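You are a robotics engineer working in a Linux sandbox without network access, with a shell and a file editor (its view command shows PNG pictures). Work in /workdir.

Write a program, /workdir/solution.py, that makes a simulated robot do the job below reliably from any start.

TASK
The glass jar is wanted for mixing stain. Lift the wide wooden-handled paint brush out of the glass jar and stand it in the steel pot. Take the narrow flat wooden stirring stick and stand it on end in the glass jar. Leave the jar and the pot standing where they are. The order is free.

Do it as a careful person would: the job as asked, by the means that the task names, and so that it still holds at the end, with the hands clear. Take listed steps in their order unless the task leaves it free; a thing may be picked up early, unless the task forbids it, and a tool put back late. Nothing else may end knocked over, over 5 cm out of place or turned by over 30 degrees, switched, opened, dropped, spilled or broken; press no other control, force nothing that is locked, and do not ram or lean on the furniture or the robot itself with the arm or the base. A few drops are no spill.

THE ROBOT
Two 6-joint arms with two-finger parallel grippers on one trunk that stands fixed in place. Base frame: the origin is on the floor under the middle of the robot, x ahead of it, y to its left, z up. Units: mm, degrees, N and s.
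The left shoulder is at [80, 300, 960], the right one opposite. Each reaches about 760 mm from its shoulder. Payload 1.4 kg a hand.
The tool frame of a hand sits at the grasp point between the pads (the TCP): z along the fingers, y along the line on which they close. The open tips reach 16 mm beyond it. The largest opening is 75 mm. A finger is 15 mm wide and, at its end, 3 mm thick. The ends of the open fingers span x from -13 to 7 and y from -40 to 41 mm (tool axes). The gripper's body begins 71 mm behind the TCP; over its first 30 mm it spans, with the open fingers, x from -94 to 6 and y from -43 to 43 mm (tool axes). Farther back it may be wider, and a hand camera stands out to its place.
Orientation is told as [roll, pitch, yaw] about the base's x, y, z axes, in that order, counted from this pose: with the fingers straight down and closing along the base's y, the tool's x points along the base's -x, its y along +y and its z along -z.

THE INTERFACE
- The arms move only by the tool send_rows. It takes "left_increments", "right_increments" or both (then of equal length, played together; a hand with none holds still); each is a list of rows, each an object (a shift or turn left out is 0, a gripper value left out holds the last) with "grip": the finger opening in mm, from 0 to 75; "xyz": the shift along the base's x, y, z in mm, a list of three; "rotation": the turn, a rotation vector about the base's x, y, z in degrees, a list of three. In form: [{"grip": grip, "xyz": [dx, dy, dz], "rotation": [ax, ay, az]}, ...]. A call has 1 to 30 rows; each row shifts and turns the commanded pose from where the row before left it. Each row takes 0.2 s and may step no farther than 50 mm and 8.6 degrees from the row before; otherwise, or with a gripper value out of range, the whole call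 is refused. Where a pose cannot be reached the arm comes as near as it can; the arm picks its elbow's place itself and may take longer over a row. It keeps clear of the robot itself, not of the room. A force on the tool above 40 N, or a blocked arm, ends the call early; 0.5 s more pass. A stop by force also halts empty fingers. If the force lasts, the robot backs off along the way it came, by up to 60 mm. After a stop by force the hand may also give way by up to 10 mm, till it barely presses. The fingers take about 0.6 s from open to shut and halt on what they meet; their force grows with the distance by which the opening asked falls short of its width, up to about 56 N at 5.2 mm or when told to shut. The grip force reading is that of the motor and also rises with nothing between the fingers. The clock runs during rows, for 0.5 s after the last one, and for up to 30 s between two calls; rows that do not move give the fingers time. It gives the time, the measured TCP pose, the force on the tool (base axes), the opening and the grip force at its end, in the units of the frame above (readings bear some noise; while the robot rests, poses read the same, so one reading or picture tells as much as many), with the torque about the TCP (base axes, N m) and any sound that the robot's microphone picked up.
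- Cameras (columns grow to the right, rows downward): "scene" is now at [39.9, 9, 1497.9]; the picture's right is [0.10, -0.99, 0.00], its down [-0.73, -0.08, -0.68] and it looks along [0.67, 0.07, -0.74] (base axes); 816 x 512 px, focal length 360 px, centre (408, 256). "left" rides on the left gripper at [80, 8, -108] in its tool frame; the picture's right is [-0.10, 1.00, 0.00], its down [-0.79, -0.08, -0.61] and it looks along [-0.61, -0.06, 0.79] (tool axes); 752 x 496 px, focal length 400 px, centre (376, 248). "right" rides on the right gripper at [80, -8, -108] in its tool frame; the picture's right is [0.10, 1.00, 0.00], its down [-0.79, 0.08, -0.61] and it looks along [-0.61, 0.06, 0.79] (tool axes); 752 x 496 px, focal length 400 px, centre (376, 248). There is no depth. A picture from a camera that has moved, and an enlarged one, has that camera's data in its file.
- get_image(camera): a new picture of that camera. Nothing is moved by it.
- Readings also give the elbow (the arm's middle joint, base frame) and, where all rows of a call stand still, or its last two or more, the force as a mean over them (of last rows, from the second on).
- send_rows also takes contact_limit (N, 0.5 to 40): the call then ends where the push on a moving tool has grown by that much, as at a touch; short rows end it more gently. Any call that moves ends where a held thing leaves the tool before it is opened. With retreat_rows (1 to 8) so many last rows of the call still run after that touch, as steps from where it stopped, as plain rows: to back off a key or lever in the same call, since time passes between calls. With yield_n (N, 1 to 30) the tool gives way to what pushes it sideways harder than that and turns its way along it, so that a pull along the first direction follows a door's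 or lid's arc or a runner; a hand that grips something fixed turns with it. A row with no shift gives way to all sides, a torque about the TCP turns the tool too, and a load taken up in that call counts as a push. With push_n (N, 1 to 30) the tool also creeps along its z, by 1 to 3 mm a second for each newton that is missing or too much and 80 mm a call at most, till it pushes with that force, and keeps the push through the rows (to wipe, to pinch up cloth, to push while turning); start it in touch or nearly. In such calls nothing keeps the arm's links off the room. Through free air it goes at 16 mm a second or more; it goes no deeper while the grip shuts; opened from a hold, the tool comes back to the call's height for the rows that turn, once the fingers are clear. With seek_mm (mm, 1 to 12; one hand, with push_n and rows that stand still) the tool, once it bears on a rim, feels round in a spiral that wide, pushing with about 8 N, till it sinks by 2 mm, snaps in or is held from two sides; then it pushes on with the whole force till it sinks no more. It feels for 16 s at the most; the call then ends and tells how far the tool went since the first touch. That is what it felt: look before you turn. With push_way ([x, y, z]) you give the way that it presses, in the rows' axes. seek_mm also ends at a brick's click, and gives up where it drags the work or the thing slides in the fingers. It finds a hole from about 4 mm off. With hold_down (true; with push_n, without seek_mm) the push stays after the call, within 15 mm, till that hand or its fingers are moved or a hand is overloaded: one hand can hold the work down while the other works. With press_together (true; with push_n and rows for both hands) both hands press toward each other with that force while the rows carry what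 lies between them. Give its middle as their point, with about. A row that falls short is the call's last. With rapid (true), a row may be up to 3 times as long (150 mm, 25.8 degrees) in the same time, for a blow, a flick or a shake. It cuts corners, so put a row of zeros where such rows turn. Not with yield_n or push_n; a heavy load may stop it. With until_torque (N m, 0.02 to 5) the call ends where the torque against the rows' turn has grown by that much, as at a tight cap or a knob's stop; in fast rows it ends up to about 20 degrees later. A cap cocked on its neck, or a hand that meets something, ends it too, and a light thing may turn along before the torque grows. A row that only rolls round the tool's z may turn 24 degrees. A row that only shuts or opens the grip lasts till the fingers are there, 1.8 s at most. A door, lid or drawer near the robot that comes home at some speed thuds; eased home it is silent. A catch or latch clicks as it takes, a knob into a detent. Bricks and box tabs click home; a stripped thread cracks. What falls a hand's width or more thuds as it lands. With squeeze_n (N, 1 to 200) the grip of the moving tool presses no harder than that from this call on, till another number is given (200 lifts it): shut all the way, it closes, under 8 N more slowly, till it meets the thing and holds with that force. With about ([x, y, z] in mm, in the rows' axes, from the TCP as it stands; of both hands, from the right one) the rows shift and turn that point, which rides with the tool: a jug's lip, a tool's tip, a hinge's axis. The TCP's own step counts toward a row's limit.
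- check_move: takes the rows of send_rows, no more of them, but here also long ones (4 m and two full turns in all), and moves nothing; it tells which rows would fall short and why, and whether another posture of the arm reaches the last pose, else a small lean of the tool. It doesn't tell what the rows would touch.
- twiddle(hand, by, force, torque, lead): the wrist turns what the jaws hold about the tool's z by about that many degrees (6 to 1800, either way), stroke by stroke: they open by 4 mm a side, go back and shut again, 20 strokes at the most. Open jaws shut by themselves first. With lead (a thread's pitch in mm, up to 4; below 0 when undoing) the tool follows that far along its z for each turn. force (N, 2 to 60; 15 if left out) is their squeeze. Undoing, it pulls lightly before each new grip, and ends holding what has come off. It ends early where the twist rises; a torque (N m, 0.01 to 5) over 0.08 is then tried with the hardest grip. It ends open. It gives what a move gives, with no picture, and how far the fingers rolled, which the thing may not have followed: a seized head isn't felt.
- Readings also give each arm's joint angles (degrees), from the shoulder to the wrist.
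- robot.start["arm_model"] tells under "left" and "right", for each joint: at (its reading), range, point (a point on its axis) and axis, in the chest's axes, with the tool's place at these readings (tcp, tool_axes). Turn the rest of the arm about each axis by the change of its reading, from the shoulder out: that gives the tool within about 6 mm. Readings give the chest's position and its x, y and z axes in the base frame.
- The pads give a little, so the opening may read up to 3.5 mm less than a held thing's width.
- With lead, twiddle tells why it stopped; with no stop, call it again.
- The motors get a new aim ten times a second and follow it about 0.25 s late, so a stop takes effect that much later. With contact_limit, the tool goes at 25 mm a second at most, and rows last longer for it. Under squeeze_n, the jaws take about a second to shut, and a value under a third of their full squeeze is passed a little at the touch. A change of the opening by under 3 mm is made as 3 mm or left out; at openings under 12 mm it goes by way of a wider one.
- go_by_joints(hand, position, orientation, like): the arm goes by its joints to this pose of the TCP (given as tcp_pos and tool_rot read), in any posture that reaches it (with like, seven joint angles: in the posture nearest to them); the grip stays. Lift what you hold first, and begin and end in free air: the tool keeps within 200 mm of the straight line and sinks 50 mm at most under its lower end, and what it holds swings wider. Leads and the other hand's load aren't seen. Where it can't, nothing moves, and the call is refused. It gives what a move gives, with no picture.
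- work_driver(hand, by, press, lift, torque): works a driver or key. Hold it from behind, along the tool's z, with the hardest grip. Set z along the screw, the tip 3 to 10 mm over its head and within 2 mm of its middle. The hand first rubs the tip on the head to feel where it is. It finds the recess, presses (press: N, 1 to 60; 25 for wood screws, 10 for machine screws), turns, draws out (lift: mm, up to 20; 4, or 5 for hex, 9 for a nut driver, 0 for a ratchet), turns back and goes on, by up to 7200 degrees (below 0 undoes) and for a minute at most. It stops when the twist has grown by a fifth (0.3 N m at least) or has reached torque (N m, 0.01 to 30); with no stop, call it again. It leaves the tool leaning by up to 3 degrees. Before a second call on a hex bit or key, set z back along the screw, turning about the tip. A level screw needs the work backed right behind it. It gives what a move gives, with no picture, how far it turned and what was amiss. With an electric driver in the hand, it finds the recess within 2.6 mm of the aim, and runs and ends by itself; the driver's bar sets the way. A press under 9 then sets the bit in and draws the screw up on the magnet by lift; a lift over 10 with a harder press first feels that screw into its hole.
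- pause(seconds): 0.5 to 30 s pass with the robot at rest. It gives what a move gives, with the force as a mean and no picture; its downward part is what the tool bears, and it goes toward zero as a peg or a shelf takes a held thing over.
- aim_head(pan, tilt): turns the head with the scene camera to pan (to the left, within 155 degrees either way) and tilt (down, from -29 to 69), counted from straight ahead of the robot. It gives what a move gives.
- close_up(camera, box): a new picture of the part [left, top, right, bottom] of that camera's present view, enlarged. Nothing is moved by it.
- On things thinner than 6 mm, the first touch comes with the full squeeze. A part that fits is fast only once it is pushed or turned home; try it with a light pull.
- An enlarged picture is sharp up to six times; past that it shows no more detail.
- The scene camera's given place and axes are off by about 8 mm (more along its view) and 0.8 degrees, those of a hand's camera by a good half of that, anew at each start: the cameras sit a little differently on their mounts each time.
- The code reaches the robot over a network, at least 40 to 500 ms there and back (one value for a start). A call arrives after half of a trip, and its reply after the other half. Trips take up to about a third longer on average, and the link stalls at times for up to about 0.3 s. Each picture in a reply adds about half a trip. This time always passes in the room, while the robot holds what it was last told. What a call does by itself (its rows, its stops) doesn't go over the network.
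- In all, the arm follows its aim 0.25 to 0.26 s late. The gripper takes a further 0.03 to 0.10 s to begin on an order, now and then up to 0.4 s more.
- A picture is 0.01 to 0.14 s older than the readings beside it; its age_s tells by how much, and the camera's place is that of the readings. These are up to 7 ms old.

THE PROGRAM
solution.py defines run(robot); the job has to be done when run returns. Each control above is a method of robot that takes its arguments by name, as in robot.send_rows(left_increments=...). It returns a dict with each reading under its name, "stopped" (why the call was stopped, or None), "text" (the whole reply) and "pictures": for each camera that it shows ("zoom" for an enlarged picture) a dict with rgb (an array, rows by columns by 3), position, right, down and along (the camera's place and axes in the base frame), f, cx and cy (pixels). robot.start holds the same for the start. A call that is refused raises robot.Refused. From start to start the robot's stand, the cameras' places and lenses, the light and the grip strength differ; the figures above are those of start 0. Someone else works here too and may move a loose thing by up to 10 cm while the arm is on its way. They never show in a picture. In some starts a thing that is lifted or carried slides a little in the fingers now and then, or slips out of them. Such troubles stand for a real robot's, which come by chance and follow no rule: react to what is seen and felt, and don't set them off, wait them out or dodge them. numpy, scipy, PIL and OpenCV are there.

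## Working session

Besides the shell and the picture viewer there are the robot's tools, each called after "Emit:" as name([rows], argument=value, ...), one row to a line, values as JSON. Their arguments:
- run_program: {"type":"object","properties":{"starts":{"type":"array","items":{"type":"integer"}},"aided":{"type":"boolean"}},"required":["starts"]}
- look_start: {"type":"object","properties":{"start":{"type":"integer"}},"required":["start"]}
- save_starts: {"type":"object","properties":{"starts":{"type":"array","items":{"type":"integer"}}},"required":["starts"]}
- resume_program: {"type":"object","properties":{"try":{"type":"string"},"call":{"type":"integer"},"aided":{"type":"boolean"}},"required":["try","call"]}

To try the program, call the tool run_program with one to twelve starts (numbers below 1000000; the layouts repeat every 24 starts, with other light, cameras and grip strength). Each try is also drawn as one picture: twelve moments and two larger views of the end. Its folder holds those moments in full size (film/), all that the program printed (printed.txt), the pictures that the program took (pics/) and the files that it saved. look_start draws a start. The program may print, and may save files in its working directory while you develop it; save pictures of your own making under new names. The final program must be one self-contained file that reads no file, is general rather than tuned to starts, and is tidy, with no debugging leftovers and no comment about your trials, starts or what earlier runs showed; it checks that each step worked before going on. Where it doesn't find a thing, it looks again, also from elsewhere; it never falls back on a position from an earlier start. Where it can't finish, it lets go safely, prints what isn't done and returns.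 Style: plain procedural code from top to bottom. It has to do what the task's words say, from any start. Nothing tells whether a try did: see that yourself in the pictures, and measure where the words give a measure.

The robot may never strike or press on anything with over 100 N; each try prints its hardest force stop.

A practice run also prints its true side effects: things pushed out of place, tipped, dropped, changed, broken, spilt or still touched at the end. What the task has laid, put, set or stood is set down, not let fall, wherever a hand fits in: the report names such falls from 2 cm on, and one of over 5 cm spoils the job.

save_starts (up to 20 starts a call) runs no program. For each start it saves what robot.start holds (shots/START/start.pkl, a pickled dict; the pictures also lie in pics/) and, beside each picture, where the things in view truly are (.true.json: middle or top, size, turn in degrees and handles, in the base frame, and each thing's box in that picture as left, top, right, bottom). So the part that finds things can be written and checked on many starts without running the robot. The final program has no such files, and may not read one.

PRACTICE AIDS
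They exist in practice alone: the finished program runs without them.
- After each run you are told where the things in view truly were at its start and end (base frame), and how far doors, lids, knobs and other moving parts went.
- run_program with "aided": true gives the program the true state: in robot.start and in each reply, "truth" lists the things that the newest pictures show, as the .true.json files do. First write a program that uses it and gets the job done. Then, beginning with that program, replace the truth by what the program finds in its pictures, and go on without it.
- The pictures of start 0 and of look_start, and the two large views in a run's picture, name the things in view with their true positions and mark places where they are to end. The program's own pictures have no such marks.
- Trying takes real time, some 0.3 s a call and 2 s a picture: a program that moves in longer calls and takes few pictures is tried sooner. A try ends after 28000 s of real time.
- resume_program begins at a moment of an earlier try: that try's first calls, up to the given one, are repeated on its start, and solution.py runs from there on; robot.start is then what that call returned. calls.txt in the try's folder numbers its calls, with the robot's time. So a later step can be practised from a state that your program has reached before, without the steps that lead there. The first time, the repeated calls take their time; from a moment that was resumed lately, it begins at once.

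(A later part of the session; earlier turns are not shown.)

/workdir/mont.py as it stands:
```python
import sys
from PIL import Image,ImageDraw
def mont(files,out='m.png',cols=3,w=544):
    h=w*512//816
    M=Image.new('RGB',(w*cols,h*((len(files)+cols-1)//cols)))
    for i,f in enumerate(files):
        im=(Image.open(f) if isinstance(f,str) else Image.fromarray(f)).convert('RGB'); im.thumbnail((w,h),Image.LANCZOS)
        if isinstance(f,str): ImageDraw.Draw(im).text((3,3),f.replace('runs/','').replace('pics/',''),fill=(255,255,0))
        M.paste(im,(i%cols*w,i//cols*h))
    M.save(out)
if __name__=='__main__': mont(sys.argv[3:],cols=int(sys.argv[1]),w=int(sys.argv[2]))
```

Emit:
run_program(starts=[100,101,102,103,104,105,106,107,108,109,110,111], aided=false)

```text
start 100: the program ran to its end; ended at 189 s after 122 calls; force stops 0; side effects: none; picture: runs/025_start100/film.png
truly, at the start (base frame, mm): stain brush middle [650.0, 80.0, 959.0], turned -90.0 degrees; stick pot middle [650.0, -80.0, 915.0], turned -90.0 degrees; stir stick middle [625.0, -80.0, 975.0], turned -90.0 degrees; brush jar middle [650.0, 80.0, 905.0], turned -90.0 degrees; toe kick block middle [785.0, 240.0, 869.0], turned -90.0 degrees; drawer liner panel middle [810.0, -340.0, 856.0], turned -90.0 degrees; staple gun middle [830.0, -200.0, 894.0], turned -82.0 degrees; wall cleat middle [775.0, 530.0, 869.0], turned -88.0 degrees
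truly, at the end (base frame, mm): stain brush middle [648.0, -78.0, 959.0], turned -89.0 degrees; stick pot middle [650.0, -80.0, 915.0], turned -90.0 degrees; stir stick middle [621.0, 88.0, 978.0], turned -110.0 degrees; brush jar middle [649.0, 78.0, 905.0], turned -94.0 degrees; toe kick block middle [785.0, 240.0, 869.0], turned -90.0 degrees
truly, parts that move: staple gun lever turns from 0 (shut) to 19 (open) degrees: -0 at the start, -0 to -0 on the way, -0 at the end; nail slides from 0 (shut) to 14 (open) mm: 0 at the start, 0 to 0 on the way, 0 at the end
Done: the brush stands in the pot and the stick in the jar.

start 101: the program ran to its end; ended at 180 s after 119 calls; force stops 0; side effects: none; picture: runs/025_start101/film.png
truly, at the start (base frame, mm): stain brush middle [550.0, 80.0, 959.0], turned -90.0 degrees; stick pot middle [550.0, -80.0, 915.0], turned -90.0 degrees; stir stick middle [525.0, -80.0, 975.0], turned -90.0 degrees; brush jar middle [550.0, 80.0, 905.0], turned -90.0 degrees; toe kick block middle [685.0, 240.0, 869.0], turned -90.0 degrees; drawer liner panel middle [710.0, -340.0, 856.0], turned -90.0 degrees; staple gun middle [730.0, -200.0, 894.0], turned -82.0 degrees; staple gun lever middle [729.0, -200.0, 967.0], turned to -0.0 degrees (shut 0.0, open 19.0); wall cleat middle [675.0, 530.0, 869.0], turned -88.0 degrees; felted display panel middle [710.0, -40.0, 859.0], turned -92.0 degrees; shelf pin rail middle [810.0, 230.0, 859.0], turned -87.0 degrees; screw gun plug middle [780.0, -535.0, 853.0], turned 110.0 degrees
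truly, at the end (base frame, mm): stain brush middle [543.0, -84.0, 959.0], turned -68.0 degrees; stick pot middle [550.0, -80.0, 915.0], turned -90.0 degrees; stir stick middle [522.0, 94.0, 978.0], turned -113.0 degrees; brush jar middle [550.0, 81.0, 905.0], turned -88.0 degrees; toe kick block middle [685.0, 240.0, 869.0], turned -90.0 degrees; nail middle [695.0, 190.0, 898.0], slid to 0.0 (shut 0.0, open 14.0); staple gun lever middle [729.0, -200.0, 967.0], turned to -0.0 degrees (shut 0.0, open 19.0); staple gun middle [730.0, -200.0, 894.0], turned -82.0 degrees; drawer liner panel middle [710.0, -340.0, 856.0], turned -90.0 degrees; wall cleat middle [675.0, 530.0, 869.0], turned -88.0 degrees
truly, parts that move: staple gun lever turns from 0 (shut) to 19 (open) degrees: -0 at the start, -0 to -0 on the way, -0 at the end; nail slides from 0 (shut) to 14 (open) mm: 0 at the start, 0 to 0 on the way, 0 at the end
Done: the brush stands in the pot and the stick in the jar.

start 102: the program ran to its end; ended at 182 s after 118 calls; force stops 0; side effects: none; picture: runs/025_start102/film.png
truly, at the start (base frame, mm): stain brush middle [600.0, 130.0, 959.0], turned -90.0 degrees; stick pot middle [600.0, -30.0, 915.0], turned -90.0 degrees; stir stick middle [575.0, -30.0, 975.0], turned -90.0 degrees; brush jar middle [600.0, 130.0, 905.0], turned -90.0 degrees; toe kick block middle [735.0, 290.0, 869.0], turned -90.0 degrees; drawer liner panel middle [760.0, -290.0, 856.0], turned -90.0 degrees; staple gun middle [780.0, -150.0, 894.0], turned -82.0 degrees; staple gun lever middle [779.0, -150.0, 967.0], turned to -0.0 degrees (shut 0.0, open 19.0); wall cleat middle [725.0, 580.0, 869.0], turned -88.0 degrees
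truly, at the end (base frame, mm): stain brush middle [618.0, -27.0, 958.0], turned -76.0 degrees; stick pot middle [600.0, -30.0, 915.0], turned -90.0 degrees; stir stick middle [572.0, 138.0, 978.0], turned -109.0 degrees; brush jar middle [600.0, 130.0, 905.0], turned -90.0 degrees; nail middle [745.0, 240.0, 898.0], slid to 0.0 (shut 0.0, open 14.0); toe kick block middle [735.0, 290.0, 869.0], turned -90.0 degrees; staple gun lever middle [779.0, -150.0, 967.0], turned to -0.0 degrees (shut 0.0, open 19.0); drawer liner panel middle [760.0, -290.0, 856.0], turned -90.0 degrees; staple gun middle [780.0, -150.0, 894.0], turned -82.0 degrees
truly, parts that move: staple gun lever turns from 0 (shut) to 19 (open) degrees: -0 at the start, -0 to -0 on the way, -0 at the end; nail slides from 0 (shut) to 14 (open) mm: 0 at the start, 0 to 0 on the way, 0 at the end
Done: the brush stands in the pot and the stick in the jar.

start 103: the program ran to its end; ended at 178 s after 126 calls; force stops 0; side effects: none; picture: runs/025_start103/film.png
truly, at the start (base frame, mm): stain brush middle [600.0, 80.0, 959.0], turned -90.0 degrees; stick pot middle [600.0, -80.0, 915.0], turned -90.0 degrees; stir stick middle [575.0, -80.0, 975.0], turned -90.0 degrees; brush jar middle [600.0, 80.0, 905.0], turned -90.0 degrees; toe kick block middle [735.0, 240.0, 869.0], turned -90.0 degrees; drawer liner panel middle [760.0, -340.0, 856.0], turned -90.0 degrees; staple gun middle [780.0, -200.0, 894.0], turned -82.0 degrees; wall cleat middle [725.0, 530.0, 869.0], turned -88.0 degrees; staple gun lever middle [779.0, -200.0, 967.0], turned to -0.0 degrees (shut 0.0, open 19.0); felted display panel middle [760.0, -40.0, 859.0], turned -92.0 degrees
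truly, at the end (base frame, mm): stain brush middle [597.0, -79.0, 959.0], turned -71.0 degrees; stick pot middle [600.0, -80.0, 915.0], turned -90.0 degrees; stir stick middle [573.0, 90.0, 979.0], turned -110.0 degrees; brush jar middle [600.0, 80.0, 905.0], turned -89.0 degrees; toe kick block middle [735.0, 240.0, 869.0], turned -90.0 degrees; nail middle [745.0, 190.0, 898.0], slid to 0.0 (shut 0.0, open 14.0); staple gun lever middle [779.0, -200.0, 967.0], turned to -0.0 degrees (shut 0.0, open 19.0); staple gun middle [780.0, -200.0, 894.0], turned -82.0 degrees; drawer liner panel middle [760.0, -340.0, 856.0], turned -90.0 degrees; wall cleat middle [725.0, 530.0, 869.0], turned -88.0 degrees
truly, parts that move: staple gun lever turns from 0 (shut) to 19 (open) degrees: -0 at the start, -0 to -0 on the way, -0 at the end; nail slides from 0 (shut) to 14 (open) mm: 0 at the start, 0 to 0 on the way, 0 at the end
Done: the brush stands in the pot and the stick in the jar.

start 104: the program ran to its end; ended at 157 s after 122 calls; force stops 0; side effects: none; picture: runs/025_start104/film.png
truly, at the start (base frame, mm): stain brush middle [650.0, 80.0, 959.0], turned -90.0 degrees; stick pot middle [650.0, -80.0, 915.0], turned -90.0 degrees; stir stick middle [625.0, -80.0, 975.0], turned -90.0 degrees; brush jar middle [650.0, 80.0, 905.0], turned -90.0 degrees; toe kick block middle [785.0, 240.0, 869.0], turned -90.0 degrees; drawer liner panel middle [810.0, -340.0, 856.0], turned -90.0 degrees; staple gun middle [830.0, -200.0, 894.0], turned -82.0 degrees; wall cleat middle [775.0, 530.0, 869.0], turned -88.0 degrees
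truly, at the end (base frame, mm): stain brush middle [644.0, -77.0, 959.0], turned -86.0 degrees; stick pot middle [650.0, -80.0, 915.0], turned -90.0 degrees; stir stick middle [680.0, 77.0, 967.0], turned -95.0 degrees; brush jar middle [649.0, 79.0, 905.0], turned -91.0 degrees
truly, parts that move: staple gun lever turns from 0 (shut) to 19 (open) degrees: -0 at the start, -0 to -0 on the way, -0 at the end; nail slides from 0 (shut) to 14 (open) mm: 0 at the start, 0 to 0 on the way, 0 at the end
Done: the brush stands in the pot and the stick in the jar.

start 105: the program ran to its end; ended at 172 s after 120 calls; force stops 0; side effects: none; picture: runs/025_start105/film.png
truly, at the start (base frame, mm): stain brush middle [550.0, 80.0, 959.0], turned -90.0 degrees; stick pot middle [550.0, -80.0, 915.0], turned -90.0 degrees; stir stick middle [525.0, -80.0, 975.0], turned -90.0 degrees; brush jar middle [550.0, 80.0, 905.0], turned -90.0 degrees; toe kick block middle [685.0, 240.0, 869.0], turned -90.0 degrees; drawer liner panel middle [710.0, -340.0, 856.0], turned -90.0 degrees; staple gun middle [730.0, -200.0, 894.0], turned -82.0 degrees; staple gun lever middle [729.0, -200.0, 967.0], turned to -0.0 degrees (shut 0.0, open 19.0); wall cleat middle [675.0, 530.0, 869.0], turned -88.0 degrees; felted display panel middle [710.0, -40.0, 859.0], turned -92.0 degrees; shelf pin rail middle [810.0, 230.0, 859.0], turned -87.0 degrees
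truly, at the end (base frame, mm): stain brush middle [546.0, -80.0, 959.0], turned -63.0 degrees; stick pot middle [550.0, -80.0, 915.0], turned -90.0 degrees; stir stick middle [523.0, 98.0, 978.0], turned -120.0 degrees; brush jar middle [549.0, 81.0, 905.0], turned -90.0 degrees; toe kick block middle [685.0, 240.0, 869.0], turned -90.0 degrees; staple gun lever middle [729.0, -200.0, 967.0], turned to -0.0 degrees (shut 0.0, open 19.0); nail middle [695.0, 190.0, 898.0], slid to 0.0 (shut 0.0, open 14.0); staple gun middle [730.0, -200.0, 894.0], turned -82.0 degrees; drawer liner panel middle [710.0, -340.0, 856.0], turned -90.0 degrees; wall cleat middle [675.0, 530.0, 869.0], turned -88.0 degrees
truly, parts that move: staple gun lever turns from 0 (shut) to 19 (open) degrees: -0 at the start, -0 to -0 on the way, -0 at the end; nail slides from 0 (shut) to 14 (open) mm: 0 at the start, 0 to 0 on the way, 0 at the end
Done: the brush stands in the pot and the stick in the jar.

start 106: the program ran to its end; ended at 164 s after 117 calls; force stops 0; side effects: none; picture: runs/025_start106/film.png
truly, at the start (base frame, mm): stain brush middle [600.0, 130.0, 959.0], turned -90.0 degrees; stick pot middle [600.0, -30.0, 915.0], turned -90.0 degrees; stir stick middle [575.0, -30.0, 975.0], turned -90.0 degrees; brush jar middle [600.0, 130.0, 905.0], turned -90.0 degrees; toe kick block middle [735.0, 290.0, 869.0], turned -90.0 degrees; drawer liner panel middle [760.0, -290.0, 856.0], turned -90.0 degrees; staple gun middle [780.0, -150.0, 894.0], turned -82.0 degrees; staple gun lever middle [779.0, -150.0, 967.0], turned to -0.0 degrees (shut 0.0, open 19.0); wall cleat middle [725.0, 580.0, 869.0], turned -88.0 degrees
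truly, at the end (base frame, mm): stain brush middle [599.0, -31.0, 959.0], turned -75.0 degrees; stick pot middle [600.0, -30.0, 915.0], turned -90.0 degrees; stir stick middle [571.0, 138.0, 978.0], turned -106.0 degrees; brush jar middle [600.0, 130.0, 905.0], turned -91.0 degrees; nail middle [745.0, 240.0, 898.0], slid to 0.0 (shut 0.0, open 14.0); toe kick block middle [735.0, 290.0, 869.0], turned -90.0 degrees; drawer liner panel middle [760.0, -290.0, 856.0], turned -90.0 degrees; staple gun lever middle [779.0, -150.0, 967.0], turned to -0.0 degrees (shut 0.0, open 19.0); staple gun middle [780.0, -150.0, 894.0], turned -82.0 degrees
truly, parts that move: staple gun lever turns from 0 (shut) to 19 (open) degrees: -0 at the start, -0 to -0 on the way, -0 at the end; nail slides from 0 (shut) to 14 (open) mm: 0 at the start, 0 to 0 on the way, 0 at the end
Done: the brush stands in the pot and the stick in the jar.

start 107: the program ran to its end; ended at 179 s after 126 calls; force stops 0; side effects: none; picture: runs/025_start107/film.png
truly, at the start (base frame, mm): stain brush middle [600.0, 80.0, 959.0], turned -90.0 degrees; stick pot middle [600.0, -80.0, 915.0], turned -90.0 degrees; stir stick middle [575.0, -80.0, 975.0], turned -90.0 degrees; brush jar middle [600.0, 80.0, 905.0], turned -90.0 degrees; toe kick block middle [735.0, 240.0, 869.0], turned -90.0 degrees; drawer liner panel middle [760.0, -340.0, 856.0], turned -90.0 degrees; staple gun middle [780.0, -200.0, 894.0], turned -82.0 degrees; wall cleat middle [725.0, 530.0, 869.0], turned -88.0 degrees; staple gun lever middle [779.0, -200.0, 967.0], turned to -0.0 degrees (shut 0.0, open 19.0)
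truly, at the end (base frame, mm): stain brush middle [594.0, -82.0, 959.0], turned -67.0 degrees; stick pot middle [600.0, -80.0, 915.0], turned -90.0 degrees; stir stick middle [573.0, 92.0, 978.0], turned -113.0 degrees; brush jar middle [600.0, 80.0, 905.0], turned -90.0 degrees; toe kick block middle [735.0, 240.0, 869.0], turned -90.0 degrees; staple gun lever middle [779.0, -200.0, 967.0], turned to -0.0 degrees (shut 0.0, open 19.0); staple gun middle [780.0, -200.0, 894.0], turned -82.0 degrees; drawer liner panel middle [760.0, -340.0, 856.0], turned -90.0 degrees
truly, parts that move: staple gun lever turns from 0 (shut) to 19 (open) degrees: -0 at the start, -0 to -0 on the way, -0 at the end; nail slides from 0 (shut) to 14 (open) mm: 0 at the start, 0 to 0 on the way, 0 at the end
Done: the brush stands in the pot and the stick in the jar.

start 108: the program ran to its end; ended at 178 s after 122 calls; force stops 0; side effects: none; picture: runs/025_start108/film.png
truly, at the start (base frame, mm): stain brush middle [650.0, 80.0, 959.0], turned -90.0 degrees; stick pot middle [650.0, -80.0, 915.0], turned -90.0 degrees; stir stick middle [625.0, -80.0, 975.0], turned -90.0 degrees; brush jar middle [650.0, 80.0, 905.0], turned -90.0 degrees; toe kick block middle [785.0, 240.0, 869.0], turned -90.0 degrees; drawer liner panel middle [810.0, -340.0, 856.0], turned -90.0 degrees; staple gun middle [830.0, -200.0, 894.0], turned -82.0 degrees; wall cleat middle [775.0, 530.0, 869.0], turned -88.0 degrees; staple gun lever middle [829.0, -200.0, 967.0], turned to -0.0 degrees (shut 0.0, open 19.0)
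truly, at the end (base frame, mm): stain brush middle [649.0, -81.0, 959.0], turned -81.0 degrees; stick pot middle [650.0, -80.0, 915.0], turned -90.0 degrees; stir stick middle [621.0, 88.0, 978.0], turned -107.0 degrees; brush jar middle [650.0, 80.0, 905.0], turned -90.0 degrees
truly, parts that move: staple gun lever turns from 0 (shut) to 19 (open) degrees: -0 at the start, -0 to -0 on the way, -0 at the end; nail slides from 0 (shut) to 14 (open) mm: 0 at the start, 0 to 0 on the way, 0 at the end
Done: the brush stands in the pot and the stick in the jar.

start 109: the program ran to its end; ended at 208 s after 119 calls; force stops 0; side effects: none; picture: runs/025_start109/film.png
truly, at the start (base frame, mm): stain brush middle [550.0, 80.0, 959.0], turned -90.0 degrees; stick pot middle [550.0, -80.0, 915.0], turned -90.0 degrees; stir stick middle [525.0, -80.0, 975.0], turned -90.0 degrees; brush jar middle [550.0, 80.0, 905.0], turned -90.0 degrees; toe kick block middle [685.0, 240.0, 869.0], turned -90.0 degrees; drawer liner panel middle [710.0, -340.0, 856.0], turned -90.0 degrees; staple gun middle [730.0, -200.0, 894.0], turned -82.0 degrees; staple gun lever middle [729.0, -200.0, 967.0], turned to -0.0 degrees (shut 0.0, open 19.0); wall cleat middle [675.0, 530.0, 869.0], turned -88.0 degrees; felted display panel middle [710.0, -40.0, 859.0], turned -92.0 degrees; shelf pin rail middle [810.0, 230.0, 859.0], turned -87.0 degrees
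truly, at the end (base frame, mm): stain brush middle [544.0, -82.0, 959.0], turned -69.0 degrees; stick pot middle [550.0, -80.0, 915.0], turned -90.0 degrees; stir stick middle [523.0, 93.0, 979.0], turned -116.0 degrees; brush jar middle [549.0, 80.0, 905.0], turned -90.0 degrees; toe kick block middle [685.0, 240.0, 869.0], turned -90.0 degrees; nail middle [695.0, 190.0, 898.0], slid to 0.0 (shut 0.0, open 14.0); staple gun lever middle [729.0, -200.0, 967.0], turned to -0.0 degrees (shut 0.0, open 19.0); staple gun middle [730.0, -200.0, 894.0], turned -82.0 degrees; drawer liner panel middle [710.0, -340.0, 856.0], turned -90.0 degrees; wall cleat middle [675.0, 530.0, 869.0], turned -88.0 degrees
truly, parts that move: staple gun lever turns from 0 (shut) to 19 (open) degrees: -0 at the start, -0 to -0 on the way, -0 at the end; nail slides from 0 (shut) to 14 (open) mm: 0 at the start, 0 to 0 on the way, 0 at the end
Done: the brush stands in the pot and the stick in the jar.

start 110: the program ran to its end; ended at 177 s after 123 calls; force stops 0; side effects: none; picture: runs/025_start110/film.png
truly, at the start (base frame, mm): stain brush middle [600.0, 130.0, 959.0], turned -90.0 degrees; stick pot middle [600.0, -30.0, 915.0], turned -90.0 degrees; stir stick middle [575.0, -30.0, 975.0], turned -90.0 degrees; brush jar middle [600.0, 130.0, 905.0], turned -90.0 degrees; toe kick block middle [735.0, 290.0, 869.0], turned -90.0 degrees; drawer liner panel middle [760.0, -290.0, 856.0], turned -90.0 degrees; staple gun middle [780.0, -150.0, 894.0], turned -82.0 degrees; staple gun lever middle [779.0, -150.0, 967.0], turned to -0.0 degrees (shut 0.0, open 19.0); wall cleat middle [725.0, 580.0, 869.0], turned -88.0 degrees
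truly, at the end (base frame, mm): stain brush middle [595.0, -30.0, 959.0], turned -75.0 degrees; stick pot middle [600.0, -30.0, 915.0], turned -90.0 degrees; stir stick middle [572.0, 139.0, 978.0], turned -108.0 degrees; brush jar middle [600.0, 130.0, 905.0], turned -90.0 degrees; nail middle [745.0, 240.0, 898.0], slid to 0.0 (shut 0.0, open 14.0); toe kick block middle [735.0, 290.0, 869.0], turned -90.0 degrees; drawer liner panel middle [760.0, -290.0, 856.0], turned -90.0 degrees; staple gun lever middle [779.0, -150.0, 967.0], turned to -0.0 degrees (shut 0.0, open 19.0); staple gun middle [780.0, -150.0, 894.0], turned -82.0 degrees
truly, parts that move: staple gun lever turns from 0 (shut) to 19 (open) degrees: -0 at the start, -0 to -0 on the way, -0 at the end; nail slides from 0 (shut) to 14 (open) mm: 0 at the start, 0 to 0 on the way, 0 at the end
Done: the brush stands in the pot and the stick in the jar.

start 111: the program ran to its end; ended at 221 s after 125 calls; force stops 0; side effects: none; picture: runs/025_start111/film.png
truly, at the start (base frame, mm): stain brush middle [600.0, 80.0, 959.0], turned -90.0 degrees; stick pot middle [600.0, -80.0, 915.0], turned -90.0 degrees; stir stick middle [575.0, -80.0, 975.0], turned -90.0 degrees; brush jar middle [600.0, 80.0, 905.0], turned -90.0 degrees; toe kick block middle [735.0, 240.0, 869.0], turned -90.0 degrees; drawer liner panel middle [760.0, -340.0, 856.0], turned -90.0 degrees; staple gun middle [780.0, -200.0, 894.0], turned -82.0 degrees; wall cleat middle [725.0, 530.0, 869.0], turned -88.0 degrees; staple gun lever middle [779.0, -200.0, 967.0], turned to -0.0 degrees (shut 0.0, open 19.0); felted display panel middle [760.0, -40.0, 859.0], turned -92.0 degrees
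truly, at the end (base frame, mm): stain brush middle [601.0, -82.0, 959.0], turned -68.0 degrees; stick pot middle [600.0, -80.0, 915.0], turned -90.0 degrees; stir stick middle [574.0, 96.0, 979.0], turned -119.0 degrees; brush jar middle [600.0, 80.0, 905.0], turned -89.0 degrees; toe kick block middle [735.0, 240.0, 869.0], turned -90.0 degrees; staple gun lever middle [779.0, -200.0, 967.0], turned to -0.0 degrees (shut 0.0, open 19.0); staple gun middle [780.0, -200.0, 894.0], turned -82.0 degrees; drawer liner panel middle [760.0, -340.0, 856.0], turned -90.0 degrees; wall cleat middle [725.0, 530.0, 869.0], turned -88.0 degrees
truly, parts that move: staple gun lever turns from 0 (shut) to 19 (open) degrees: -0 at the start, -0 to -0 on the way, -0 at the end; nail slides from 0 (shut) to 14 (open) mm: 0 at the start, 0 to 0 on the way, 0 at the end; spray adhesive button slides from 0 (shut) to 3 (open) mm: -0 at the start, -0 to -0 on the way, -0 at the end
Done: the brush stands in the pot and the stick in the jar.
```

```bash
cd /workdir && ls runs/025_start104 runs/025_start104/film | head -40; head -c 600 runs/025_start104/calls.txt; cat > ends.py <<'E'
import glob,sys,numpy as np
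from PIL import Image
import cv2
from mont import mont
ims=[]
for d in sorted(glob.glob('runs/%s_start*'%sys.argv[1])):
    if sys.argv[2]=='end':
        f=[p for p in sorted(glob.glob(d+'/pics/*zoom*.png'))][-1]
    else:
        f=[p for p in sorted(glob.glob(d+'/pics/*right.png'))][-1]
    im=np.array(Image.open(f).convert('RGB'));cv2.putText(im,d[9:],(5,28),0,1,(255,255,0),2);ims.append(im)
mont(ims,cols=4,w=450)
E
python3 ends.py 025 hold && cp m.png m0.png; python3 ends.py 025 end
```

```text
runs/025_start104:
calls.txt
film
film.png
pics
printed.txt
solution.py

runs/025_start104/film:
00_0s.png
01_14s.png
02_27s.png
03_39s.png
04_51s.png
05_69s.png
06_83s.png
07_99s.png
08_111s.png
09_126s.png
10_148s.png
11_157s.png
1 1.1 s pause
2 1.1 s get_image
3 2.9 s send_rows
4 7.1 s send_rows
5 8.1 s pause
6 8.2 s get_image
7 9.9 s send_rows
8 14.1 s send_rows
9 15.3 s aim_head
10 15.4 s get_image
11 15.5 s close_up
12 16.4 s close_up
13 17.5 s close_up
14 17.7 s close_up
15 18.9 s check_move
16 22.1 s send_rows
17 24.1 s send_rows
18 24.1 s get_image
19 26.5 s send_rows
20 27.5 s send_rows
21 28.4 s send_rows
22 28.5 s get_image
23 30.6 s send_rows
24 31.6 s send_rows
25 31.6 s get_image
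26 33.5 s send_rows
27 33.5 s get_image
28 38.7 s send_rows
29 40.0 s send_rows
30 40.1 s get_image
31 42.7 s send_rows
32 45.5 
```

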